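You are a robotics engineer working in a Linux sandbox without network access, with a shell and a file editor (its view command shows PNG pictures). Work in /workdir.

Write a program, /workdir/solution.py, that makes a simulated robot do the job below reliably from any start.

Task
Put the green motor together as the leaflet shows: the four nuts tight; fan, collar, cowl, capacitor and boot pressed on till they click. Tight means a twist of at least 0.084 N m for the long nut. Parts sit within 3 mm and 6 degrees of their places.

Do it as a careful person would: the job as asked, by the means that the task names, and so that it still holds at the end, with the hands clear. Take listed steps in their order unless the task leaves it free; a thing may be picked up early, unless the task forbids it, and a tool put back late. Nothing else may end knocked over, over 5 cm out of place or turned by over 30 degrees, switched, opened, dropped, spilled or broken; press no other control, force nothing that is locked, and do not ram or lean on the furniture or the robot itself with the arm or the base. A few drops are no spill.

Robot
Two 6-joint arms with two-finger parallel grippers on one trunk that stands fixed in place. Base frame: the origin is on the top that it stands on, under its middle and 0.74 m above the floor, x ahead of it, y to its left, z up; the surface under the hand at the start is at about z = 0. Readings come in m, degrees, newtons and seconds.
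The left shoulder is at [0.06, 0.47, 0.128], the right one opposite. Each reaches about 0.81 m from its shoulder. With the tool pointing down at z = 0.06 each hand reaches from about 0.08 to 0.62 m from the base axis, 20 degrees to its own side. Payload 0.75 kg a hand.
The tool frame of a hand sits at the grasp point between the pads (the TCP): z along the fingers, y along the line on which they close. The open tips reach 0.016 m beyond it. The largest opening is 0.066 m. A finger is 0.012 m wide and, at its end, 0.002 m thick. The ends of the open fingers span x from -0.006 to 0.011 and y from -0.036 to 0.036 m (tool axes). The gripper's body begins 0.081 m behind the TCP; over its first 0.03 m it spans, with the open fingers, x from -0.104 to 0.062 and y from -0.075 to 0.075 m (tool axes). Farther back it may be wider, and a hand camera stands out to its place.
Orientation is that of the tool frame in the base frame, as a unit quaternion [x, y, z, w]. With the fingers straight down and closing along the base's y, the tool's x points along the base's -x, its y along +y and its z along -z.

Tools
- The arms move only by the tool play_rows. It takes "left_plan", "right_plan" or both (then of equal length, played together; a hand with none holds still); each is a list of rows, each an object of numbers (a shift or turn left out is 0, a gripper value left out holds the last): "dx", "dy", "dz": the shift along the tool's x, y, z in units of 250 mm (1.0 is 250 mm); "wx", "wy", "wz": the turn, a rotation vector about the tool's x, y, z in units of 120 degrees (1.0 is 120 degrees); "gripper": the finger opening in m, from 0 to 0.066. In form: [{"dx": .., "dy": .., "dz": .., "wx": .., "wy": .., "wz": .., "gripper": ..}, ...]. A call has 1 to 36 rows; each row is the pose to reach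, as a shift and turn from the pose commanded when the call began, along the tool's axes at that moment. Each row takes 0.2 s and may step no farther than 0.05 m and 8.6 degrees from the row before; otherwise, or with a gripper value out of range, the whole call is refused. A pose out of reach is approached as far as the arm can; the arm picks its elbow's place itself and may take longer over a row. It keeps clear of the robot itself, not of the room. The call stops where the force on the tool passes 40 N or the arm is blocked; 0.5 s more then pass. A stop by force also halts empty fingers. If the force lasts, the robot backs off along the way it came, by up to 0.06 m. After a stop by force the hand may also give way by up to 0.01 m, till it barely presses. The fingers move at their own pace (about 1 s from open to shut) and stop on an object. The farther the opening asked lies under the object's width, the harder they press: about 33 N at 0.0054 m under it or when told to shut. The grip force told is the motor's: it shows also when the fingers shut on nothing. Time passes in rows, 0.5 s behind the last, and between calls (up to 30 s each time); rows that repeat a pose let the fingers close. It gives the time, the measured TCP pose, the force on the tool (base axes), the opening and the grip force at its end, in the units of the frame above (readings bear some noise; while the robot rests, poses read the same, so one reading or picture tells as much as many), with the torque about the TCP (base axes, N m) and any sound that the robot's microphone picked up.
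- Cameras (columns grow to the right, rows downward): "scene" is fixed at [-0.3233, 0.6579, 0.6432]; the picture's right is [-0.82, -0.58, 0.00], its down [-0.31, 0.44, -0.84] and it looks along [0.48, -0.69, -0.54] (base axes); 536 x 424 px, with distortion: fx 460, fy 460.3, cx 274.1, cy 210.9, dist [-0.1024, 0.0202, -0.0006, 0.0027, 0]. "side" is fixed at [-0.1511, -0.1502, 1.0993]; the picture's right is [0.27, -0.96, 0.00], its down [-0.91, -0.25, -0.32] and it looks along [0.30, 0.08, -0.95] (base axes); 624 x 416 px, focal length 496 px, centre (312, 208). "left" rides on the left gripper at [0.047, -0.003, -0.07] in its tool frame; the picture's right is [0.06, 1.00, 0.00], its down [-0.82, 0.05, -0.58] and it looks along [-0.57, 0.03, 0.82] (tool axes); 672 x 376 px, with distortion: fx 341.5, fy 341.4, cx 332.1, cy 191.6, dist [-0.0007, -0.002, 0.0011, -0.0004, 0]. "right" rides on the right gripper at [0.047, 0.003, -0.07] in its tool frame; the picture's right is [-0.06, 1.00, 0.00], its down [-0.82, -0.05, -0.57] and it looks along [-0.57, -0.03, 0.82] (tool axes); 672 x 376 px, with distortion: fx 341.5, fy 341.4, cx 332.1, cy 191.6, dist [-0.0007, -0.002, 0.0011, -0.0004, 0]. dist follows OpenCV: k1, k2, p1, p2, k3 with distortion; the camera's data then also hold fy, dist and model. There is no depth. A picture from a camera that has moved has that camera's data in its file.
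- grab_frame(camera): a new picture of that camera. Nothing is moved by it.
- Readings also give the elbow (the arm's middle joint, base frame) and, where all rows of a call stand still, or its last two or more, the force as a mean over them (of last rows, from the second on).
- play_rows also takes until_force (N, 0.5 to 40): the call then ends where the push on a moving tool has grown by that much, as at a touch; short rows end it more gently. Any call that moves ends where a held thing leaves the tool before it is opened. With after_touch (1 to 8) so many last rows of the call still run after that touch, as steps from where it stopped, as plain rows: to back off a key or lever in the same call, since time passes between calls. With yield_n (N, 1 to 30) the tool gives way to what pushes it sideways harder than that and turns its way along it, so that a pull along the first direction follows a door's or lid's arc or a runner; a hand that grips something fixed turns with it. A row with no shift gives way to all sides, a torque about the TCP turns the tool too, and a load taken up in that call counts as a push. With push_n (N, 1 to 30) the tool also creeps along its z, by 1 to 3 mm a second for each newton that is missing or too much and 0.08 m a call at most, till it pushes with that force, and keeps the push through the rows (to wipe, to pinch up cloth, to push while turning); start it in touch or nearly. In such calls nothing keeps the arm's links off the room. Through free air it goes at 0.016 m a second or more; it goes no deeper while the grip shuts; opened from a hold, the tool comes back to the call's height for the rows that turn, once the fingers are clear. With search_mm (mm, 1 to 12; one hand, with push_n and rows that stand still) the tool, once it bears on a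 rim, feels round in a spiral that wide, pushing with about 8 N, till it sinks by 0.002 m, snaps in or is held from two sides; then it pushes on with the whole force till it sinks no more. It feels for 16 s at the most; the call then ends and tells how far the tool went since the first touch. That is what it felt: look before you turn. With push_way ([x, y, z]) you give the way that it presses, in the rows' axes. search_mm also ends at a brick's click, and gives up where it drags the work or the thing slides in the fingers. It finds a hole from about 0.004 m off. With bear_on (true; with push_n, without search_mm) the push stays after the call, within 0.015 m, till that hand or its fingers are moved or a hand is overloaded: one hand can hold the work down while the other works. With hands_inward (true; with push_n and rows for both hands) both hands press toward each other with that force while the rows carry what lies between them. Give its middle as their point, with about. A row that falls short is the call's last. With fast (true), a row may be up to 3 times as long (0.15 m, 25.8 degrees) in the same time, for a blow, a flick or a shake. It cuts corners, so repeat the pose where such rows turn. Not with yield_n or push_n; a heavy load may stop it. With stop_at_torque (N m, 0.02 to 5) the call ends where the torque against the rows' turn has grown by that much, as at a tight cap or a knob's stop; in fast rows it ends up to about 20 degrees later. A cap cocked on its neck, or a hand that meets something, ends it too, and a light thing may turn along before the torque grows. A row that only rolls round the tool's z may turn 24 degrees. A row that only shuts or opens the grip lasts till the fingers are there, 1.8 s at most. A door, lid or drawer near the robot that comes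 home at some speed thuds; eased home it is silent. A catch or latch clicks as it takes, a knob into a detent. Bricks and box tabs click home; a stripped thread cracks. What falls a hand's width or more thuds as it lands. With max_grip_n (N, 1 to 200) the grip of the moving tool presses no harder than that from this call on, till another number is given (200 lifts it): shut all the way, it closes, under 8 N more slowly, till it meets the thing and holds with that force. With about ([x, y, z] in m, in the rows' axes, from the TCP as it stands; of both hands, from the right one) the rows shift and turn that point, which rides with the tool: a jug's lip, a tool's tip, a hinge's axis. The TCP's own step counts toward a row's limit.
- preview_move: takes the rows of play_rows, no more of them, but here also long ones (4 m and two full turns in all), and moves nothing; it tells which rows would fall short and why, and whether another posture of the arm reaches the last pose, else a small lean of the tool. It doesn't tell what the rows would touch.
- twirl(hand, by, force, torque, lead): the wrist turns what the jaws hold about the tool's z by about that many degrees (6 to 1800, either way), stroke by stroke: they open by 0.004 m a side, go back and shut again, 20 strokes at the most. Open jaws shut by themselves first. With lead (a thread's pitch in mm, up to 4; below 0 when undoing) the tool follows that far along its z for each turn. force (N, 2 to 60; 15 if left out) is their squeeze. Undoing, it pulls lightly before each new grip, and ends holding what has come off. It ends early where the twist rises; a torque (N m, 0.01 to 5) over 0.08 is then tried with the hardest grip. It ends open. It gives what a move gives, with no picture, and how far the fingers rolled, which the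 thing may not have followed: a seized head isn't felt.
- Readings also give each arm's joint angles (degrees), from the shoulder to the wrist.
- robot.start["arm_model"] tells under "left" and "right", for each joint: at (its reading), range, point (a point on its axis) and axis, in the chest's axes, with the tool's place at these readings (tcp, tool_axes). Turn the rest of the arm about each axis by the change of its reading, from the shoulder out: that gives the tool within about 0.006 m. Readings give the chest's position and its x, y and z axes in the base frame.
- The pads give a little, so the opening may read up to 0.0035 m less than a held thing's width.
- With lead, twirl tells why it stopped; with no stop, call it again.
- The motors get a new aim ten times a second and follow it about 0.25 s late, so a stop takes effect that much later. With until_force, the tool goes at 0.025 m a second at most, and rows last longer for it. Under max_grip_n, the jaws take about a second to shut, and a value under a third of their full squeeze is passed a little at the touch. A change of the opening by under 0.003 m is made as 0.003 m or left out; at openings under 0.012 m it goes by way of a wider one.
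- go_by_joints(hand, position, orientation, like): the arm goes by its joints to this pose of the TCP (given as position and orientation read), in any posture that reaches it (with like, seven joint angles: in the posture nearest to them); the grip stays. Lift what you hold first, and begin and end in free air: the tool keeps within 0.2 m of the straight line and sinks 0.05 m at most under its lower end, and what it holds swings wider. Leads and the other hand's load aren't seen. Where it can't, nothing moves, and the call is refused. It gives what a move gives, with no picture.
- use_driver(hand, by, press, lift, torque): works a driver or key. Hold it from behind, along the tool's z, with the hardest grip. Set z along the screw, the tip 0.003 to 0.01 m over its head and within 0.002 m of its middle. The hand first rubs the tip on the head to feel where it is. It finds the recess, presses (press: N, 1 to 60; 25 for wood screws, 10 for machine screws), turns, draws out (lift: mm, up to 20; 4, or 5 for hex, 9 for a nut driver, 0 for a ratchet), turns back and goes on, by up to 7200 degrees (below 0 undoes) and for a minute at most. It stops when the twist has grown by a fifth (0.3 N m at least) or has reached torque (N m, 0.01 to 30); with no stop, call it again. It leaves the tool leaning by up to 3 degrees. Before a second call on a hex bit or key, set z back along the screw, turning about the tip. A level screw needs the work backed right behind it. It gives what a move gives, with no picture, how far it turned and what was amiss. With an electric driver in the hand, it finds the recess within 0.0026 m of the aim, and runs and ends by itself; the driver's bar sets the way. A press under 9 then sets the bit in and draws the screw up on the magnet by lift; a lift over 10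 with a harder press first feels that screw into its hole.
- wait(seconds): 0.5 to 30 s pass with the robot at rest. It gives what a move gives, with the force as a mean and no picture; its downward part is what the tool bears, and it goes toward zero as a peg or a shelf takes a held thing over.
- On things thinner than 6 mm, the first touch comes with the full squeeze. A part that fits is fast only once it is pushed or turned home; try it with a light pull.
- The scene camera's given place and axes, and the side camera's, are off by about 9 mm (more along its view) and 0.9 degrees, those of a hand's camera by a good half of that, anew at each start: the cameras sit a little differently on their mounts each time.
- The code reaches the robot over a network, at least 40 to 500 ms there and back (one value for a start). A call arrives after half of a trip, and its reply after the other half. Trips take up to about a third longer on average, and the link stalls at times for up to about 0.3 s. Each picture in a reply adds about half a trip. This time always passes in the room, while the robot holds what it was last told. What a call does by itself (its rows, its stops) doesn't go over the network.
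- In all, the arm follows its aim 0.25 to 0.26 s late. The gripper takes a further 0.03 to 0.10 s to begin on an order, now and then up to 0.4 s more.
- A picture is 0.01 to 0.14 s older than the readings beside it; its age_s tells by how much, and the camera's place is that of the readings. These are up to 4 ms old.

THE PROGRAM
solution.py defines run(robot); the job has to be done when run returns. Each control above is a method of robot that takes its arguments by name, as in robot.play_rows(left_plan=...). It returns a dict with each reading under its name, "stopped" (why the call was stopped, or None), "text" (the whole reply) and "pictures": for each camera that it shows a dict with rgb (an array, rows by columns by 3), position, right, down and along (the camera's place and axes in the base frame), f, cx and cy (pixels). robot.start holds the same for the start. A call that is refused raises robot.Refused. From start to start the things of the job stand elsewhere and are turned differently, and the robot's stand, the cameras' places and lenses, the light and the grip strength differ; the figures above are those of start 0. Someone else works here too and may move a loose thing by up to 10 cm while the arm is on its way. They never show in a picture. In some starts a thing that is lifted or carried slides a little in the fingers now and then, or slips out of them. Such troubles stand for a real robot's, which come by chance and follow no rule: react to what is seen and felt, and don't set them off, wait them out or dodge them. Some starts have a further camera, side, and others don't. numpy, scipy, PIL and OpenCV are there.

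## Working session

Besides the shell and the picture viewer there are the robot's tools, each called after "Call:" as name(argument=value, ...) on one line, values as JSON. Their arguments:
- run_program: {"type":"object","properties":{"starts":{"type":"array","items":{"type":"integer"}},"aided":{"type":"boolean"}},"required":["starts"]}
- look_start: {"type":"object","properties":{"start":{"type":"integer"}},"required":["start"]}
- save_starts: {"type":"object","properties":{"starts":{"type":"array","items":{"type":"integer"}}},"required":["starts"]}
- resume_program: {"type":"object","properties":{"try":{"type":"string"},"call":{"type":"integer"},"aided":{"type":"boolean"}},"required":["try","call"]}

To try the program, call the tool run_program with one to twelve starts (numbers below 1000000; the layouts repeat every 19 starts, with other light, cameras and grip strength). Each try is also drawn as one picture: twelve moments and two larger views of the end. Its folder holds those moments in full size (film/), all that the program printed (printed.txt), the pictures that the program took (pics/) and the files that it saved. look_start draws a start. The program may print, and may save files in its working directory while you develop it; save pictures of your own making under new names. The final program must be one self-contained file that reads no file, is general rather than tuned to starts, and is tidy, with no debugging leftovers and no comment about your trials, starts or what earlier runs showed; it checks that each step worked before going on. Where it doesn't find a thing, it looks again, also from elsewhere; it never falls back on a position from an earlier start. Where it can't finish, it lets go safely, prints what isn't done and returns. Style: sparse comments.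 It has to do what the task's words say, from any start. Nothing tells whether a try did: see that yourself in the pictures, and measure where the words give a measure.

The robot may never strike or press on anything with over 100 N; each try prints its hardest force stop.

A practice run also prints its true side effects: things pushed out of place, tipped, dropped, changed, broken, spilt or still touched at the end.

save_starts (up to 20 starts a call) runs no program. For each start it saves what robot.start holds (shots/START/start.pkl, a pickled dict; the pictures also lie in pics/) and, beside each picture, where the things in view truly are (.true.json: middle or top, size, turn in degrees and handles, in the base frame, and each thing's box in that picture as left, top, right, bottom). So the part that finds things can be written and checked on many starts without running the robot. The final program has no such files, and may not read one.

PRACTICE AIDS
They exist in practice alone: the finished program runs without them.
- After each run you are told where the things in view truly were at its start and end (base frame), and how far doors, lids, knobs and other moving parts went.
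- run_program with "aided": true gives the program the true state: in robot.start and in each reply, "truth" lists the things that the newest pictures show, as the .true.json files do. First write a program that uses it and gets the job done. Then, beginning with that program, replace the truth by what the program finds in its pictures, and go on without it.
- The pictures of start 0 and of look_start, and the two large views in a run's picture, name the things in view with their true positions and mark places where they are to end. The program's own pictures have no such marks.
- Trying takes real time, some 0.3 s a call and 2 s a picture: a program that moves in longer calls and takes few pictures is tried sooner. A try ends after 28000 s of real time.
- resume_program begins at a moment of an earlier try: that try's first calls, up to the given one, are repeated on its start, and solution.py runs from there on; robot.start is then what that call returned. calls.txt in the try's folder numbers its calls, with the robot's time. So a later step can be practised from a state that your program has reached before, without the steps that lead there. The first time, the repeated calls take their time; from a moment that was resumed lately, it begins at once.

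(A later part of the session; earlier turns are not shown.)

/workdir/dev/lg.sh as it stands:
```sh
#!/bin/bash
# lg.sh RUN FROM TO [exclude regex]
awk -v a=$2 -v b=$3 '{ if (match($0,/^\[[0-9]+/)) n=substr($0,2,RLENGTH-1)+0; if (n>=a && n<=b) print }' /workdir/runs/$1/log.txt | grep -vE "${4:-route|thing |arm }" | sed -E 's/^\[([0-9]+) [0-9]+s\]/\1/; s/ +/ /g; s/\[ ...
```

```bash
cd /workdir; f(){ bash dev/lg.sh 023_start$1 $2 $3 'settle|route|feel|swing|truth|=====' 170; }; f 38 91 150; f 40 74 94; f 41 68 84; f 43 62 90
```

```text
91 FELL cowl [([284, -311, 34], 70.0, 180)]
91 seek ['cowl'] right [245.79 -383.46 215.] 2802.53
93 either way cowl Kind [258. 151.] [0.25 0.75] -0.39
93 view 93 right ousing 0.75/0.3/0.0 | cowl 0.75/1.0/1.0 | fan 0.76/0.5/0.8 s17 | acitor 0.84/1.0/1.0 | collar 0.75/1.0/0.6
94 stand up cowl Inverted right 1.8 44.03 [17.16 17.33 109.76 11.48 95.62 -166.74]
96 either way cowl Inverted [104. 185.] [0.06 0.08] 0.39
96 view 96 right cowl 0.04/0.6/0.5 X0 | acitor 0.29/0.4/0.6 X0 | fan 0.30/0.8/0.0 X0
96 TROUBLE the cowl was not where it had been 
96 seek ['cowl'] right [217.04 -338.33 215.] 2576.59
98 either way cowl Inverted [152. 259.] [0.02 0.03] 0.39
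98 found cowl Inverted [278.2 -250.81 0.] 0.08 0.83 1.0
98 view 98 right cowl 0.02/1.0/0.4 | fan 0.78/0.8/0.5
100 either way cowl Inverted [168. 289.] [0.85 0.21] 0.49
100 view 100 right cowl 0.84/1.0/1.0 | acitor 0.85/0.4/1.0
102 either way cowl Inverted [169. 288.] [0.88 0.24] 0.97
102 view 102 right cowl 0.88/1.0/1.0 | acitor 0.94/0.3/1.0
104 stand up cowl Inverted right 1.95 35.06 [60.63 17.17 106.05 -11.53 90.12 -16.86]
106 either way cowl Inverted [89. 201.] [0.91 0.28] 1.38
106 view 106 right cowl 0.91/0.6/1.0 | boot 0.91/0.5/1.0
108 either way cowl Inverted [107. 232.] [0.84 0.22] 1.81
108 view 108 right cowl 0.85/0.7/1.0 | boot 0.96/0.3/1.0
110 either way cowl Inverted [89. 222.] [0.83 0.23] 2.22
110 view 110 right cowl 0.68/0.6/1.0 s10
111 closed cowl 2.5 33.2 [-33.29 -43.66 60.81]
113 view 113 right boot 0.93/0.8/1.0
126 set down 0 [240. -285.] 57.33 [16.68 24.26 112.88 22.37 96.65 -163.01]
128 view 128 right collar 0.66/1.0/0.0 X0
133 either way cowl Lying [77. 159.] [0.85 0.2] 0.48
133 view 133 right cowl 0.84/0.5/0.0 s8 | acitor 0.80/0.3/0.9 | cup 0.81/0.8/0.0 | collar 0.67/1.0/0.1 X0
138 stand up cowl Lying right 3.85 34.95 [83.6 -10.82 148.38 -45.38 53.57 -56.94]
140 either way cowl Lying [164. 104.] [0.66 0.24] 0.8
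140 view 140 right cowl 0.66/0.6/0.0 X0 | acitor 0.96/0.3/0.0 | boot 0.90/0.6/1.0
140 TROUBLE the cowl was not where it had been 
140 seek ['cowl'] right [140.3 -355.42 215.] 2702.03
142 either way cowl Lying [211. 165.] [0.81 0.24] 1.31
142 view 142 right ousing 0.87/0.2/0.0 | cowl 0.82/1.0/1.0 | acitor 0.91/1.0/1.0 | boot 0.87/0.8/1.0 | cup 0.82/0.8/0.0
143 stand up cowl Lying right 3.34 43.93 [89.26 -6.96 149.33 -53.44 58.94 135.03]
145 either way cowl Lying [317. 125.] [0.28 0.46] 1.31
145 view 145 right cowl 0.24/1.0/0.9 X0
145 TROUBLE the cowl was not where it had been 
145 seek ['cowl'] right [140.3 -355.42 215.] 2700.62
147 either way cowl Lying [212. 167.] [0.76 0.24] 1.78
147 view 147 right ousing 0.89/0.2/0.0 | cowl 0.77/1.0/1.0 | acitor 0.93/1.0/1.0 | boot 0.87/0.8/1.0 | cup 0.76/0.7/0.0
148 stand up cowl Lying right 7.34 43.92 [89.24 -6.93 149.29 -53.4 58.96 135.03]
150 either way cowl Lying [292. 126.] [0.31 0.48] 1.78
150 view 150 right cowl 0.29/0.9/0.9 X0
150 TROUBLE the cowl was not where it had been 
150 RESULT cowl False
74 FELL cowl [([315, -287, 34], 92.0, 180)]
74 seek ['cowl'] right [304.7 -355.79 215.] 2640.5
76 either way cowl Kind [249. 147.] [0.31 0.84] -0.39
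76 found boot Kind [199.32 -330.83 0.] -0.0 0.93 1.0
76 found capacitor Kind [225.57 -163.2 0.] 0.01 0.94 0.98
76 view 76 right ousing 0.82/0.3/0.0 | cowl 0.84/1.0/1.0 | acitor 0.93/1.0/1.0 s62 | boot 0.93/1.0/1.0 s44 | cup 0.88/0.8/0.0 X91 | collar 0.49/1.0/0.8 X0
76 stand up cowl Inverted right 1.76 44.03 [23.06 25.29 96.55 9.04 101.33 -168.92]
78 either way cowl Inverted [119. 207.] [0.05 0.09] 0.39
78 dismissed capacitor [225.44 -163.11 28.]
78 view 78 right cowl 0.06/0.7/0.3 X0 | acitor 0.54/0.8/1.0 X0 | fan 0.20/0.8/0.1 X0
78 TROUBLE the cowl was not where it had been 
78 seek ['cowl'] right [304.7 -355.79 215.] 2517.61
80 either way cowl Inverted [146. 248.] [0.04 0.05] 0.39
80 found cowl Inverted [354.42 -229.05 0.] 0.06 0.83 1.0
80 found capacitor Kind [225.48 -163.42 0.] 0.0 0.94 0.99
80 view 80 right ousing 0.79/0.3/0.0 | cowl 0.05/1.0/0.4 | boot 0.92/1.0/1.0 | cup 0.86/0.8/0.0 X95 | collar 0.47/1.0/0.8 X0
82 either way cowl Inverted [167. 283.] [0.88 0.19] 0.53
82 view 82 right cowl 0.89/1.0/1.0 s10 | acitor 0.95/0.6/1.0
84 either way cowl Inverted [167. 278.] [0.91 0.24] 1.04
84 dismissed cowl [354.35 -229.78 34.27]
84 dismissed capacitor [225.31 -163.92 28.01]
84 found cowl Inverted [354.5 -232.59 0.] 0.02 0.91 0.96
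84 view 84 right ousing 0.88/0.4/0.0 | cowl 0.89/1.0/1.0 s31 | acitor 0.94/1.0/1.0 X48 | fan 0.50/1.0/0.4 X0 | t seal 0.83/1.0/0.8
84 dismissed cowl [354.73 -232.8 34.23]
84 seek ['cowl'] right [304.7 -355.79 215.] 4463.51
86 found capacitor Lying [220.22 -150.28 0.] -69.75 0.63 0.98
86 view 86 right ousing 0.83/0.3/0.0 | boot 0.92/1.0/1.0 | cup 0.87/0.8/0.0 X100 | collar 0.45/1.0/0.7 X0
86 seek ['cowl'] right [217.04 -338.13 215.] 1611.94
88 either way capacitor Lying [12. 32.] [0.35 0.22] 0.0
88 dismissed boot [199.23 -331.19 7.5]
88 found boot Kind [200.12 -333.59 0.] 0.02 0.97 1.0
88 view 88 right fan 0.86/0.4/0.5 s10 | boot 0.97/1.0/1.0 s49 | t seal 0.88/0.8/0.9 | collar 0.75/0.8/0.8
88 seek ['cowl'] right [214.87 -248.73 215.] 697.12
90 either way capacitor Lying [84. 134.] [0.18 0.19] 0.0
90 dismissed capacitor [220.22 -149.97 15.01]
90 view 90 right acitor 0.14/1.0/0.8 X0 | cup 0.81/0.5/0.0 | boot 0.90/1.0/1.0 | t seal 0.82/1.0/0.9
90 seek ['cowl'] right [130.11 -277.26 215.] 435.35
92 view 92 right fan 0.95/0.7/0.7 | t seal 0.86/1.0/1.0 | linger 0.75/0.9/1.0 | collar 0.78/1.0/0.9 | earing 0.85/0.5/1.0
92 seek ['cowl'] left [83.53 201.13 215.] 360.12
94 view 94 left ousing 0.86/0.3/0.9 | earing 0.68/0.9/0.7 | nut 0.66/1.0/1.0 s10 | nut 0.81/1.0/1.0 | nut 0.73/1.0/1.0
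94 TROUBLE the cowl was not found 
94 RESULT cowl False
69 view 69 right cowl 0.64/1.0/1.0 | boot 0.90/1.0/1.0 | spacer 0.39/0.7/1.0 X0
71 either way capacitor Kind [47. 48.] [0.92 0.9] 0.21
71 view 71 right cowl 0.61/1.0/1.0 | acitor 0.92/0.5/0.0
71 dismissed cowl [290.55 -289.33 34.2]
73 either way capacitor Kind [91. 148.] [0.33 0.3] 0.21
73 view 73 right ousing 0.66/0.9/0.0 | rotor 0.55/0.8/1.0 X0 | acitor 0.31/1.0/0.9 X0 | fan 0.44/1.0/0.2 X0 | block 0.76/0.3/0.4 s8 | boot 0.93/0.9/1.0 | cup 0.51/1.0/0.0
73 dismissed cowl [290.77 -289.25 34.2]
73 TROUBLE inverting the cowl was not where it had been 
74 FELL cowl [([292, -288, 34], -96.0, 0)]
74 seek ['cowl'] right [217.14 -338.23 260.] 1797.25
76 either way cowl Kind [216. 126.] [0.61 0.31] 0.22
76 either way capacitor Kind [35. 64.] [0.58 0.29] 0.21
76 view 76 right cowl 0.61/1.0/1.0 X0 | fan 0.83/0.8/0.6 | acitor 0.60/0.6/1.0 X0 | boot 0.84/0.9/1.0 | t seal 0.82/1.0/0.7
76 seek ['cowl'] right [266.93 -296.45 260.] 1150.71
78 either way cowl Kind [233. 126.] [0.58 0.41] 0.22
78 either way capacitor Kind [26. 25.] [0.85 0.84] 0.21
78 view 78 right cowl 0.57/1.0/1.0 X0 | acitor 0.85/0.4/0.0 X0
78 seek ['cowl'] right [217.14 -338.23 260.] 758.04
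80 either way cowl Kind [203. 116.] [0.54 0.42] 0.22
80 either way capacitor Kind [60. 104.] [0.71 0.4] 0.43
80 view 80 right ousing 0.72/0.4/0.0 | cowl 0.54/0.9/1.0 X0 | fan 0.77/1.0/0.7 s11 | acitor 0.71/1.0/1.0 | boot 0.71/1.0/1.0 | cup 0.73/1.0/0.0 | t seal 0.72/1.0/0.5
80 seek ['cowl'] right [177.68 -302.07 260.] 485.74
82 either way cowl Kind [176. 111.] [0.59 0.37] 0.22
82 either way capacitor Kind [61. 106.] [0.8 0.46] 0.64
82 view 82 right ousing 0.82/0.4/0.5 | cowl 0.59/0.8/1.0 X0 | acitor 0.80/1.0/1.0 | cup 0.81/1.0/0.0 | boot 0.97/1.0/1.0 | t seal 0.83/1.0/0.8
82 seek ['cowl'] right [363.71 -328.42 260.] 397.05
84 either way cowl Kind [123. 65.] [0.46 0.37] 0.22
84 either way capacitor Kind [29. 46.] [0.73 0.53] 0.64
84 view 84 right cowl 0.47/0.5/0.9 X0 | acitor 0.73/0.5/1.0
84 TROUBLE the cowl was not found 
84 RESULT cowl False
62 FELL cowl [([248, -346, 44], 111.0, 90)]
62 seek ['cowl'] right [167.25 -379.91 215.] 2756.57
64 either way cowl Kind [253. 153.] [0.24 0.24] 0.0
64 beaten cowl 0.5
64 found cowl Lying [239.25 -349.25 0.] 20.22 0.89 1.0
64 view 64 right cowl 0.25/1.0/1.0 | acitor 0.89/0.6/1.0 | boot 0.97/0.6/0.8 | collar 0.47/0.8/1.0 X0
66 either way cowl Lying [169. 256.] [0.86 0.29] 0.44
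66 view 66 right cowl 0.85/1.0/1.0 | acitor 0.91/0.8/1.0
68 either way cowl Lying [150. 237.] [0.82 0.15] 1.0
68 view 68 right cowl 0.82/1.0/0.2 | ousing 0.89/0.3/0.0 | acitor 0.86/0.9/1.0 | fan 0.73/0.7/0.9 | boot 0.97/1.0/1.0
68 dismissed cowl [248.45 -346.86 43.91]
68 seek ['cowl'] right [245.79 -383.26 215.] 4798.59
70 view 70 right ousing 0.94/0.3/0.0 | fan 0.82/0.9/0.9 s8 | acitor 0.90/1.0/1.0
70 seek ['cowl'] right [167.25 -379.91 215.] 1694.55
72 found cowl Lying [239.85 -349.97 0.] 20.13 0.89 1.0
72 view 72 right acitor 0.93/0.6/1.0 | boot 0.97/0.7/0.9 | collar 0.89/0.8/0.9
74 either way cowl Lying [169. 253.] [0.9 0.26] 0.5
74 view 74 right cowl 0.88/1.0/1.0 | acitor 0.91/0.9/1.0
76 either way cowl Lying [150. 226.] [0.84 0.17] 1.06
76 view 76 right cowl 0.84/1.0/0.2 | ousing 0.91/0.4/0.0 | acitor 0.89/0.9/1.0 | fan 0.73/0.7/0.9 | boot 0.97/1.0/1.0
76 dismissed cowl [248.78 -346.95 43.93]
76 seek ['cowl'] right [245.79 -383.26 215.] 4789.44
78 view 78 right ousing 0.94/0.3/0.0 | fan 0.84/0.9/1.0 | acitor 0.92/1.0/1.0
78 seek ['cowl'] right [167.25 -379.91 215.] 1699.31
80 found cowl Lying [240.34 -349.95 0.] 20.39 0.92 1.0
80 view 80 right acitor 0.93/0.6/1.0 | boot 0.97/0.6/1.0 | collar 0.90/0.9/0.9
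82 either way cowl Lying [169. 252.] [0.87 0.23] 0.52
82 view 82 right cowl 0.87/1.0/1.0 | acitor 0.92/0.9/1.0
84 either way cowl Lying [150. 221.] [0.89 0.22] 1.06
84 view 84 right cowl 0.89/1.0/1.0
85 stand up cowl Lying right 1.67 35.06 [28.05 15.89 112.99 4.34 85.96 5.88]
87 either way cowl Lying [210. 119.] [0.66 0.25] 1.36
87 view 87 right cowl 0.66/0.8/0.0 X0
87 TROUBLE the cowl was not where it had been 
87 seek ['cowl'] right [214.87 -248.73 215.] 2767.61
89 either way cowl Lying [104. 127.] [0.89 0.23] 1.94
89 view 89 right cowl 0.90/0.8/0.0 X0 | acitor 0.98/0.9/1.0
89 seek ['cowl'] right [261.89 -434.3 215.] 1574.08
```

```bash
cd /workdir; ls; wc -l src/*.py; ls dev; ls runs | tail -20
```

```text
__pycache__
data
dev
pics
runs
shots
solution.py
src
start0
v
   177 src/a_base.py
   178 src/b_shapes.py
   174 src/c_parts.py
   261 src/d_view.py
   310 src/e_world.py
   323 src/f_arm.py
   334 src/g_scene.py
   313 src/h_hand.py
   378 src/i_job.py
    85 src/z_dev.py
  2533 total
at.py
ba.py
ba004.pkl
ba2.py
build.py
calls.py
cam.py
crop.py
crops.py
data.py
drops.py
e1.py
e10.py
e2.py
e3.py
e4.py
e5.py
e6.py
e7.py
e8.py
e9.py
ed.py
fake.py
fing.py
fing2.py
harvest.py
jlog.py
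kfit.py
kin.py
lagfit.py
lg.sh
lib.py
lib0.py
load.py
mon.sh
mont.py
ortho.py
oz.py
p1.py
p2.py
p6.py
p7.py
refine.py
replay.py
s1.py
s2.py
s3.py
s4.py
s5.py
shape.py
slides.py
sm.py
stiff.py
t.py
tab.py
tracks.pkl
tri.py
x1.py
x2.py
x3.py
x4.py
x5.py
x6.py
x7.py
zoom.py
021_start22
021_start23
022_start26
022_start27
022_start28
022_start29
022_start30
022_start31
022_start32
022_start33
022_start34
022_start35
022_start36
022_start37
023_start38
023_start39
023_start40
023_start41
023_start42
023_start43
```

```bash
cd /workdir; cat src/a_base.py src/b_shapes.py src/c_parts.py
```

```text
"""Puts the green motor together with two arms and their hand cameras.

Lengths are in mm and angles in degrees; poses are 4 x 4 matrices in the base frame.
"""
import copy
import heapq
import itertools
from contextlib import contextmanager, suppress
from functools import lru_cache

import cv2
import numpy as np
from scipy.spatial import ConvexHull, cKDTree
from scipy.spatial.transform import Rotation

cv2.setNumThreads(1)
norm = np.linalg.norm
UP = np.array([0.0, 0.0, 1.0])
SIDES = ("left", "right")


class Trouble(Exception):
    """A step that could not be done."""


# ---------------------------------------------------------------- geometry

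def unit(v):
    v = np.asarray(v, float)
    return v / np.maximum(norm(v, axis=-1, keepdims=True), 1e-12)


def turn(vector):
    return cv2.Rodrigues(np.radians(np.asarray(vector, float)))[0]


def turn_of(matrix):
    return np.degrees(Rotation.from_matrix(matrix).as_rotvec())


def rx(angle):
    c, s = np.cos(np.radians(angle)), np.sin(np.radians(angle))
    return np.array([[1, 0, 0], [0, c, -s], [0, s, c]])


def ry(angle):
    c, s = np.cos(np.radians(angle)), np.sin(np.radians(angle))
    return np.array([[c, 0, s], [0, 1, 0], [-s, 0, c]])


def rz(angle):
    c, s = np.cos(np.radians(angle)), np.sin(np.radians(angle))
    return np.array([[c, -s, 0], [s, c, 0], [0, 0, 1]])


def pose(place=(0, 0, 0), axes=None):
    matrix = np.eye(4)
    matrix[:3, 3] = place
    if axes is not None:
        matrix[:3, :3] = axes
    return matrix


def inverse(matrix):
    return pose(-matrix[:3, :3].T @ matrix[:3, 3], matrix[:3, :3].T)


def carry(matrix, points):
    return np.asarray(points, float) @ matrix[:3, :3].T + matrix[:3, 3]


def shifted(matrix, by):
    return pose(matrix[:3, 3] + by, matrix[:3, :3])


def nudged(matrix, step):
    """The pose after a shift and a turn, both in its own axes."""
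    return matrix @ pose(step[:3], turn(step[3:]))


def step_between(start, end):
    relative = inverse(start) @ end
    return np.r_[relative[:3, 3], turn_of(relative[:3, :3])]


def cross_matrix(v):
    return np.array([[0, -v[2], v[1]], [v[2], 0, -v[0]], [-v[1], v[0], 0]])


def transfer(matrix):
    """Maps a small step in a frame's axes to the same motion in its parent's axes."""
    axes = matrix[:3, :3]
    out = np.zeros((6, 6))
    out[:3, :3] = out[3:, 3:] = axes
    out[:3, 3:] = np.radians(cross_matrix(matrix[:3, 3]) @ axes)
    return out


def heading(v):
    return np.degrees(np.arctan2(v[1], v[0]))


def wrap(angle, period=360.0):
    return (angle + period / 2) % period - period / 2


def lean_of(matrix):
    return np.degrees(np.arccos(np.clip(matrix[2, 2], -1, 1)))


def around(radius, angles, z=0.0):
    a = np.radians(np.asarray(angles, float))
    return np.stack([radius * np.cos(a), radius * np.sin(a), z + 0 * a], -1)


# ---------------------------------------------------------------- kinematics

UPPER_ARM = np.array([59.55, 0.0, 300.0])
FOREARM = 300.0
HAND = 199.7
LIMITS = np.array([[-175, 175], [-104, 70], [2, 178], [-175, 175], [-105, 126], [-175, 175.0]])
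TOOL_AXES = np.array([[0.0, 0, 1], [0, 1, 0], [-1, 0, 0]])
DOWN = np.diag([-1.0, 1.0, -1.0])


class Chain:
    """The joints of one arm."""

    def __init__(self, shoulder, mirrored):
        self.shoulder = np.asarray(shoulder, float)
        self.sign = -1.0 if mirrored else 1.0

    def frames(self, q):
        m = self.sign
        waist = rz(m * q[0])
        elbow = self.shoulder + waist @ ry(q[1]) @ UPPER_ARM
        forearm = waist @ ry(q[1] + q[2] - 90)
        wrist = elbow + FOREARM * forearm[:, 0]
        hand = forearm @ rx(m * q[3]) @ ry(q[4])
        tool = pose(wrist + HAND * hand[:, 0], hand @ rx(m * q[5]) @ TOOL_AXES)
        points = np.array([self.shoulder, self.shoulder, elbow, wrist, wrist, wrist])
        axes = np.array([m * UP, waist[:, 1], waist[:, 1], m * forearm[:, 0], hand[:, 1], m * hand[:, 0]])
        return tool, points, axes

    def tool(self, q):
        return self.frames(q)[0]

    def jacobian(self, q):
        """Shift and turn of the tool, in base axes, for one degree of each joint."""
        tool, points, axes = self.frames(q)
        return np.hstack([np.radians(np.cross(axes, tool[:3, 3] - points)), axes]).T

    def moments(self, q, load=0.0):
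        """What gravity asks of each joint, in N m, with that many kg in the hand."""
        tool, points, axes = self.frames(q)
        out = np.zeros(6)
        for mass, place, count in ((0.9, points[2], 2), (1.1, points[3], 3), (0.5 + load, tool[:3, 3], 6)):
            lever = place - points[:count]
            out[:count] += 9.81e-3 * mass * (lever[:, 0] * axes[:count, 1] - lever[:, 1] * axes[:count, 0])
        return out

    def joints(self, tool):
        """Elbow-up joint angles for a pose; beyond its reach the arm is just stretched."""
        wrist = tool[:3, 3] - HAND * tool[:3, 2] - self.shoulder
        upper = norm(UPPER_ARM)
        span = np.clip(norm(wrist), 20.0, upper + FOREARM - 1e-6)
        rise = np.degrees(np.arctan2(wrist[2], norm(wrist[:2])))
        a = np.degrees(np.arccos((upper ** 2 + span ** 2 - FOREARM ** 2) / (2 * upper * span)))
        b = np.degrees(np.arccos((FOREARM ** 2 + span ** 2 - upper ** 2) / (2 * FOREARM * span)))
        waist = heading(wrist)
        lift = 90 - rise - a - heading(UPPER_ARM[[2, 0]])
        rest = (rz(waist) @ ry(b - rise)).T @ tool[:3, :3] @ TOOL_AXES.T
        bend = np.degrees(np.arccos(np.clip(rest[0, 0], -1, 1)))
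        twist = heading([-rest[2, 0], rest[1, 0]])
        roll = heading([rest[0, 2], rest[0, 1]])
        m = self.sign
        return np.array([m * waist, lift, b - rise - lift + 90, m * twist, bend, m * roll])


# ---------------------------------------------------------------- shapes

class Lathe:
    """A turned solid. The profile runs from below outward, up and back inward.

    Corners that carry a third value show as a line even where they are no outline.
    """

    def __init__(self, *profile, at=(0, 0), seen=True):
        self.at = np.array([at[0], at[1], 0.0])
        self.corners = np.array([p[:2] for p in profile], float)
        self.sharp = np.array([len(p) > 2 for p in profile])
        self.runs = np.roll(self.corners, -1, 0) - self.corners
        self.normals = unit(self.runs[:, ::-1] * [1, -1])
        self.hull = np.vstack([around(r, range(0, 360, 15), z) for r, z in self.corners]) + self.at
        self.seen = seen

    def lines(self, eye, gap):
        """Points, tangents and outward directions of what the eye would see as lines."""
        eye = eye - self.at
        found = []
        for i, (r, z) in enumerate(self.corners):
            before, after = self.normals[i - 1], self.normals[i]
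            if r > 0:
                angles = np.linspace(0, 360, int(np.clip(2 * np.pi * r / gap, 14, 90)), endpoint=False)
                out = around(1, angles)
                facing = [n[0] * (out @ eye - r) + n[1] * (eye[2] - z) > 0 for n in (before, after)]
                keep = facing[0] | facing[1] if self.sharp[i] else facing[0] ^ facing[1]
                middle = unit(before + after)
                found.append([(r * out + z * UP)[keep], around(1, angles + 90)[keep],
                              (middle[0] * out + middle[1] * UP)[keep]])
            length = norm(self.runs[i])
            if after[0] > 0.2 and length > 1.2 * gap:
                cosine = (r - after[1] * (eye[2] - z) / after[0]) / max(norm(eye[:2]), 1e-6)
                if abs(cosine) < 1:
                    count = int(min(length / gap, 24))
                    along = self.corners[i] + np.outer((np.arange(count) + 0.5) / count, self.runs[i])
                    for way in (-1, 1):
                        out = around(1, heading(eye) + way * np.degrees(np.arccos(cosine)))
                        basis = np.array([out, UP])
                        found.append([along @ basis, np.tile(unit(self.runs[i]) @ basis, (count, 1)),
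                                      np.tile(after @ basis, (count, 1))])
        points, tangents, outward = (np.vstack(column) for column in zip(*found))
        return points + self.at, tangents, outward

    def hides(self, points, eye):
        p, d = (points - self.at)[:, None], (eye - points)[:, None]
        (r, z), (dr, dz) = self.corners.T, self.runs.T
        dz = np.where(dz == 0, 1e-3, dz)
        u, v = (p[..., 2] - z) / dz, d[..., 2] / dz
        r0, r1 = r + u * dr, v * dr
        a = (d[..., :2] ** 2).sum(-1) - r1 ** 2
        b = (d[..., :2] * p[..., :2]).sum(-1) - r0 * r1
        square = b * b - a * ((p[..., :2] ** 2).sum(-1) - r0 ** 2)
        hit = np.zeros(square.shape, bool)
        for way in (-1, 1):
            t = (way * np.sqrt(np.abs(square)) - b) / np.where(a == 0, 1e-9, a)
            hit |= (square > 0) & (t > 0) & (t < 1) & (np.abs(u + t * v - 0.5) <= 0.5)
        return hit.any(1)

    def skin(self, gap):
        rings = []
        for corner, run in zip(self.corners, self.runs):
            for share in np.linspace(0, 1, int(norm(run) / gap) + 1, endpoint=False):
                r, z = corner + share * run
                rings.append(around(r, np.linspace(0, 360, int(6.3 * r / gap) + 3, endpoint=False), z))
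        return np.vstack(rings) + self.at


class Block:
    """A convex solid, given by its corners."""

    def __init__(self, corners, seen=True):
        hull = ConvexHull(np.asarray(corners, float))
        self.corners = hull.points[hull.vertices]
        self.faces = hull.points[hull.simplices]
        self.planes = np.unique(hull.equations.round(6), axis=0)
        share = np.linspace(0, 1, 12)[:, None, None, None]
        self.hull = (share * self.faces + (1 - share) * np.roll(self.faces, 1, 1)).reshape(-1, 3)
        self.edges = []
        for i, neighbours in enumerate(hull.neighbors):
            for k, j in enumerate(neighbours):
                if j > i and hull.equations[i, :3] @ hull.equations[j, :3] < 0.999:
                    ends = hull.points[np.delete(hull.simplices[i], k)]
                    self.edges.append((ends, hull.equations[[i, j]]))
        self.seen = seen

    def lines(self, eye, gap):
        found = [[np.zeros((0, 3))] * 3]
        for (start, end), planes in self.edges:
            if (planes[:, :3] @ eye + planes[:, 3] > 0).any():
                count = int(min(norm(end - start) / gap, 24))
                share = (np.arange(count) + 1) / (count + 1)
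                found.append([start + np.outer(share, end - start), np.tile(unit(end - start), (count, 1)),
                              np.tile(unit(planes[:, :3].sum(0)), (count, 1))])
        return tuple(np.vstack(column) for column in zip(*found))

    def hides(self, points, eye):
        height = points @ self.planes[:, :3].T + self.planes[:, 3]
        slope = (eye - points) @ self.planes[:, :3].T
        t = -height / np.where(slope == 0, 1e-9, slope)
        return np.where(slope < 0, t, 0).max(1).clip(0) < np.where(slope >= 0, t, 1).min(1).clip(None, 1)

    def skin(self, gap):
        points = []
        for a, b, c in self.faces:
            count = int(max(norm(a - b), norm(b - c), norm(c - a)) / gap) + 1
            u, v = np.triu_indices(count + 1)
            points.append(a + np.outer(v / count, b - a) + np.outer(u / count, c - b))
        return np.vstack(points)

    def distance(self, points):
        return (self.planes[:, :3] @ points.T + self.planes[:, 3:]).max(0)


class Wire:
    """Straight lines that hide nothing."""
    seen = True

    def __init__(self, corners, pairs):
        share = np.linspace(0.08, 0.85, 12)
        self.points = np.vstack([corners[a] + np.outer(share, corners[b] - corners[a]) for a, b in pairs])
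        self.tangents = np.repeat([unit(corners[b] - corners[a]) for a, b in pairs], len(share), 0)
        self.outward = unit(self.points - corners.mean(0))

    def lines(self, eye, gap):
        return self.points, self.tangents, self.outward

    def hides(self, points, eye):
        return np.zeros(len(points), bool)


class Turned:
    """A solid in another pose."""

    def __init__(self, solid, place):
        self.solid, self.place, self.back = solid, place, inverse(place)
        self.seen, self.hull = solid.seen, carry(place, solid.hull)

    def lines(self, eye, gap):
        points, tangents, outward = self.solid.lines(carry(self.back, eye), gap)
        return carry(self.place, points), tangents @ self.back[:3, :3], outward @ self.back[:3, :3]

    def hides(self, points, eye):
        return self.solid.hides(carry(self.back, points), carry(self.back, eye))

    def skin(self, gap):
        return carry(self.place, self.solid.skin(gap))


def prism(corners, low, high, seen=True):
    return Block([(x, y, z) for x, y, *_ in corners for z in (low, high)], seen)


def box(half_x, half_y, low, high, seen=True):
    return prism([(a * half_x, b * half_y) for a in (-1, 1) for b in (-1, 1)], low, high, seen)


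def outline(solids, eye, gap):
    """The lines of these solids that they do not hide themselves."""
    found = [s.lines(eye, gap) for s in solids if s.seen]
    points, tangents, outward = (np.vstack(column) for column in zip(*found))
    keep = ~hidden(solids, points + 0.15 * outward, eye)
    return points[keep], tangents[keep], outward[keep]


def hidden(solids, points, eye):
    out = np.zeros(len(points), bool)
    for solid in solids:
        out |= solid.hides(points, eye)
    return out


def cloud(solids, gap):
    points = np.vstack([solid.skin(gap) for solid in solids])
    return points[np.unique(np.rint(points / (0.7 * gap)), axis=0, return_index=True)[1]]


# ---------------------------------------------------------------- the hand and the parts

SHARP = 1
PAD = 3.5
TIP = 16.0
STUD_RADIUS = 56.0
STUD_ANGLES = (45, 135, 225, 315)
STUD_TOP = 125.5
PLATE, PLATE_TOP = 67.5, 6.2
RIM_TOP = 105.5
CUP_RADIUS = 73.0
CUP_TOP = 73.3
CUP_FLOOR = 54.0
ROTOR_HOME, ROTOR_IN_BLOCK = 14.0, 8.0
SHAFT_TOP = 179.0


@lru_cache
def fingers(width):
    """What the two fingers fill at this opening, in the tool's frame."""
    blade = [(-1.6, 0, 16), (8.8, 0, 16), (-1.6, 2, 16), (8.8, 2, 16), (17, 4, -30), (17, 23.5, -30),
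             (-20.2, 5.1, -35), (-20.2, 24, -35)]
    root = [(x, y, z) for x in (-22, 18) for y, z in ((5, -30), (24, -30), (42, -66), (42, -81), (5, -81))]
    return [Block([(x, way * (y + width / 2), z) for x, y, z in part]) for part in (blade, root) for way in (-1, 1)]


def finger_edges(width):
    """Thin slices whose outlines are those of the fingers' ends."""
    face = [(8.8, 0, 16), (-1.6, 0, 16), (15.2, 18.4, -20), (-20.2, 5.1, -35)]
    return [Wire(np.array(face) * [1, way, 1] + [0, way * width / 2, 0], ((0, 1), (0, 2), (1, 3))) for way in (-1, 1)]


def cuboid(xs, ys, zs):
    return Block(list(itertools.product(xs, ys, zs)))


BODY = [cuboid((-34, 34), (-76, 76), (-130, -81)), cuboid((0, 70), (-26, 26), (-111, -62)),
        cuboid((-110, 0), (-36, 36), (-180, -84)), cuboid((-45, 62), (-55, 55), (-235, -110))]
MAST = [Lathe((0, 0), (50, 0), (50, 46), (43, 48), (43, 72), (35, 75), (35, 120), (0, 120)),
        Block([p + c for p in around(28, range(0, 360, 45)) for c in ([0, 0, 100], [-160, 0, 565])])]
PEDESTALS = [solid for y in (-470, 470) for solid in (
    Lathe((0, 0), (105, 0), (105, 8), (70, 10), (0, 10), at=(60, y)),
    Lathe((0, 10), (70, 10), (70, 85), (58, 88), (58, 165), (0, 165), at=(60, y)),
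    cuboid((-140, 0), (y - 52, y + 52), (0, 70)))]


class Kind:
    """A sort of thing, with its origin under its middle.

    paint lists coloured bands as (colour, inner radius, outer radius, height); width is what the
    fingers close on, tips the height at which their ends do it, and period the turn after which
    it looks the same (0 if it is round).
    """

    def __init__(self, name, solids, paint, width=0.0, tips=0.0, period=0, mass=0.0, gap=6.0, pad=PAD, squeeze=200):
        self.name, self.solids, self.paint, self.width, self.tips = name, solids, paint, width, tips
        self.period, self.mass, self.pad, self.squeeze = period, mass, pad, squeeze
        self.spots = [(colour, np.vstack([around(r, range(0, 360, 24), z) for r in np.linspace(inner, outer, 3)]))
                      for colour, inner, outer, z in paint]
        self.cloud = cloud(solids, gap)
        self.height = self.cloud[:, 2].max()
        self.radius = norm(self.cloud[:, :2], axis=1).max()
        self.middle = (self.cloud.min(0) + self.cloud.max(0)) / 2
        self.size = norm(self.cloud - self.middle, axis=1).max()
        self.base, self.turned, self.on_side, self.hold, self.wall = self, pose(), False, 0.0, 0.0
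        self.lying = self.inverted = self.twin = None


class Stance(Kind):
    """A part that is not upright. turned is its own frame in this one; twin is what it may be mistaken for."""

    def __init__(self, base, turned, paint, width, tips, period):
        super().__init__(base.name, [Turned(solid, turned) for solid in base.solids], [paint], width or base.width, tips,
                         period, base.mass, squeeze=base.squeeze)
        self.base, self.turned = base, turned


class Lying(Stance):
    """A part on its side, with its top toward x. centre and hold are heights on the upright part."""

    def __init__(self, base, colour, level, centre, hold=None, width=None, period=180):
        super().__init__(base, pose((-centre, 0, level), ry(90)), (colour, 0, 0.5 * min(level, centre), 2 * level), width,
                         level - 1 - level / 8, period)
        base.lying, self.on_side, self.hold = self, True, (hold or centre) - centre
        self.twin = self if period == 360 else None


class Inverted(Stance):
    """A part on its head. One that is too wide for the fingers is taken by its wall."""

    def __init__(self, base, paint, tips, wall=0.0):
        super().__init__(base, pose(base.height * UP, ry(180)), paint, 3.0 * bool(wall), tips, 0)
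        base.inverted, base.twin, self.twin, self.wall = self, self, base, wall


def lug(angle, start, half, low, high):
    corners = np.array([(x, y, 0) for x in (start, STUD_RADIUS - 2) for y in (-half, half)])
    return prism(corners @ rz(angle).T, low, high + 0.3, seen=False)


def housing_solids():
    solids = [Lathe((23.1, 30), (45.3, 30), (45.3, RIM_TOP, SHARP), (40.1, RIM_TOP, SHARP), (40.1, 94.8),
                    (23.1, 94.8, SHARP)),
              Lathe((0, 6), (36, 6), (36, 28), (50, 28), (50, 99), (46, 99), (46, 92), (22, 92), (22, 34), (0, 34),
                    seen=False),
              Lathe((28, 94), (38, 94), (38, 104), (28, 104), seen=False),
              box(PLATE, PLATE, 0, PLATE_TOP),
              prism([(x, y) for x in (-65.5, -54.5) for y in (-49, 49)], 6, 7.1, seen=False)]
    for angle in STUD_ANGLES:
        at = around(STUD_RADIUS, angle)
        solids.append(Lathe((0, RIM_TOP), (3, RIM_TOP), (3, STUD_TOP - 0.6), (2.4, STUD_TOP), (0, STUD_TOP), at=at))
        solids.append(Lathe((0, 28), (7, 28), (7, 38), (3, 38), (3, 97), (7, 97), (7, RIM_TOP), (0, RIM_TOP),
                            at=at, seen=False))
        solids.append(lug(angle, 43, 6.5, 97, RIM_TOP))
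        solids.append(Lathe((0, 6), (6.8, 6), (5.8, 11.8), (0, 11.8), at=around(82.7, angle), seen=False))
    return solids


def shield_solids():
    solids = [Lathe((13, 0), (44.9, 0), (44.9, 8.4, SHARP), (40.8, 8.4), (40.8, 12.8, SHARP), (39.8, 13.8),
                    (37, 13.8, SHARP), (37, 9), (18.8, 9), (18.8, 23.2, SHARP), (18, 24), (5.9, 24, SHARP),
                    (5.9, 18.2), (13, 18.2))]
    for angle in STUD_ANGLES:
        solids.append(Lathe((3.55, 0), (7.85, 0), (7.85, 8.3, SHARP), (7.35, 8.8), (3.55, 8.8, SHARP),
                            at=around(STUD_RADIUS, angle)))
        solids.append(lug(angle, 42, 6.5, 0, 8.4))
    return solids


HOUSING = Kind("housing", housing_solids(), [("copper", 29, 36, 104), ("green", 41.5, 44, RIM_TOP)], period=90)
CUP = Kind("cup", [Lathe((0, 48.3), (18.8, 48.3), (18.8, CUP_TOP, SHARP), (15.7, CUP_TOP, SHARP), (15.7, CUP_FLOOR),
                         (0, CUP_FLOOR))], [])
BLOCK = Kind("block", [box(36, 36, 0, 29.5)], [("wood", 16, 33, 29.5)], period=90)
LEAFLET = Kind("leaflet", [Block([(x, y, z) for y in (-210, 210) for x, z in ((0, 0), (135, 265), (138, 263), (3, 0))]),
                           prism([(3, -210), (3, 210), (193, -210), (193, 210)], 0, 2)], [], gap=14)
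ROTOR = Kind("rotor", [Lathe((0, 0), (5, 0), (5, 21), (13, 21), (13, 29), (7, 29), (7, 31), (19.7, 31),
                             (22.5, 36.5, SHARP), (22.5, 78.5, SHARP), (19.7, 84.3, SHARP), (7, 84.3),
                             (7, 91.5, SHARP), (5, 91.5), (5, 164), (4, 165), (0, 165))],
             [("grey", 9, 18, 84.3)], 10, 115, mass=0.8)
STAND = Kind("stand", BLOCK.solids + [Turned(ROTOR.solids[0], pose(ROTOR_IN_BLOCK * UP))], BLOCK.paint, period=90)
SLINGER = Kind("slinger", [Lathe((6.2, 0), (15, 0), (15, 5.35), (12.4, 8), (6.5, 8), (5.2, 6.8, SHARP), (5.2, 0.8))],
               [("white", 8.3, 12, 8)], 30, 2)
BEARING = Kind("bearing", [Lathe((5.9, 0), (13, 0), (13, 7.15, SHARP), (12.15, 8), (10.95, 7.5, SHARP),
                                 (7.4, 7.5, SHARP), (6.4, 8), (5.35, 6.95, SHARP), (5.35, 0.15))],
               [("pink", 8.3, 9.8, 7.6), ("grey", 11.8, 12.2, 8)], 26, 2)
SHIELD = Kind("end shield", shield_solids(), [("green", 8, 17, 24), ("green", 21, 35, 9)], 37.5, 15, period=90, mass=0.1)
NUT = Kind("nut", [prism(around(7.68, range(30, 390, 60)), 0, 14.2),
                   Lathe((3, 0), (3.5, 0), (3.5, 14.19), (3, 14.3, SHARP))], [("steel", 4.2, 5.6, 14)], 13, 6.5, period=60, pad=0.5)
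SEAL = Kind("dust seal", [Lathe((5.4, 0), (9.15, 0), (10, 0.85), (10, 7.15), (9.15, 8, SHARP), (5.85, 8),
                                (5.45, 6.7, SHARP))], [("black", 6.5, 8.8, 8)], 20, 2.8)
SPACER = Kind("spacer", [Lathe((5.6, 0), (7.95, 0), (7.95, 7.8, SHARP), (7.75, 8), (6.05, 8, SHARP), (5.6, 7.3))],
              [("brass", 6.1, 7.4, 8)], 16, 2)
FAN = Kind("fan", [Lathe((5.2, 0), (37, 0), (37, 2.4), (11, 2.4), (11, 22, SHARP), (5.2, 22, SHARP))],
           [("yellow", 13, 34, 2.4)], 22, 13)
COLLAR = Kind("collar", [Lathe((5.3, 0), (8.5, 0), (8.5, 8.5), (8, 9), (6.15, 9, SHARP), (5.3, 8.3))],
              [("red", 6.2, 7.8, 9)], 17, 2.5)
COWL = Kind("cowl", [Lathe((42.5, 0), (44, 0), (44, 50), (43, 50.8), (41.7, 50.8, SHARP), (41.7, 45.8), (0, 45.8),
                           (0, 44.8), (42.5, 44.8)),
                     Lathe((0, 49.4), (22, 49.4), (22, 67.3), (21, 68.5), (0, 68.5))],
            [("black", 23, 41, 49.5)], 44, 54, mass=0.08)
CAPACITOR = Kind("capacitor", [Lathe((0, 0), (3.2, 0, SHARP), (8.2, 0, SHARP), (10.6, 0, SHARP), (13.3, 0), (15, 1.7, SHARP),
                                     (15, 54.3, SHARP), (13.3, 56), (0, 56))],
                 [("white", 0, 12, 56)], 30, 42, mass=0.05)
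BOOT = Kind("boot", [Lathe((15.6, 0, SHARP), (18, 0), (18, 13.3, SHARP), (16.3, 15), (0, 15), (0, 11.2), (15.6, 11.2))],
            [("blue", 0, 15, 15)], 36, 5, squeeze=8)
LYING = (Lying(NUT, "steel", 6.65, 7.1, width=15), Lying(SLINGER, "white", 15, 3, period=360),
         Lying(BEARING, "steel", 13, 4), Lying(SEAL, "black", 10, 4), Lying(SPACER, "brass", 8, 4),
         Lying(COLLAR, "red", 8.5, 4.5), Lying(CAPACITOR, "white", 15, 28, 38, period=360),
         Lying(BOOT, "blue", 18, 7.5, period=360), Lying(COWL, "black", 44, 25, 57, period=360),
         Lying(ROTOR, "black", 22.5, 58, 122, period=360))
INVERTED = (Inverted(SLINGER, ("white", 8.3, 12, 8), 2), Inverted(CAPACITOR, ("white", 4.5, 7, 56), 42),
            Inverted(BOOT, ("blue", 0, 15, 15), 5), Inverted(COWL, ("black", 23, 41, 68.5), 58, 43))
```

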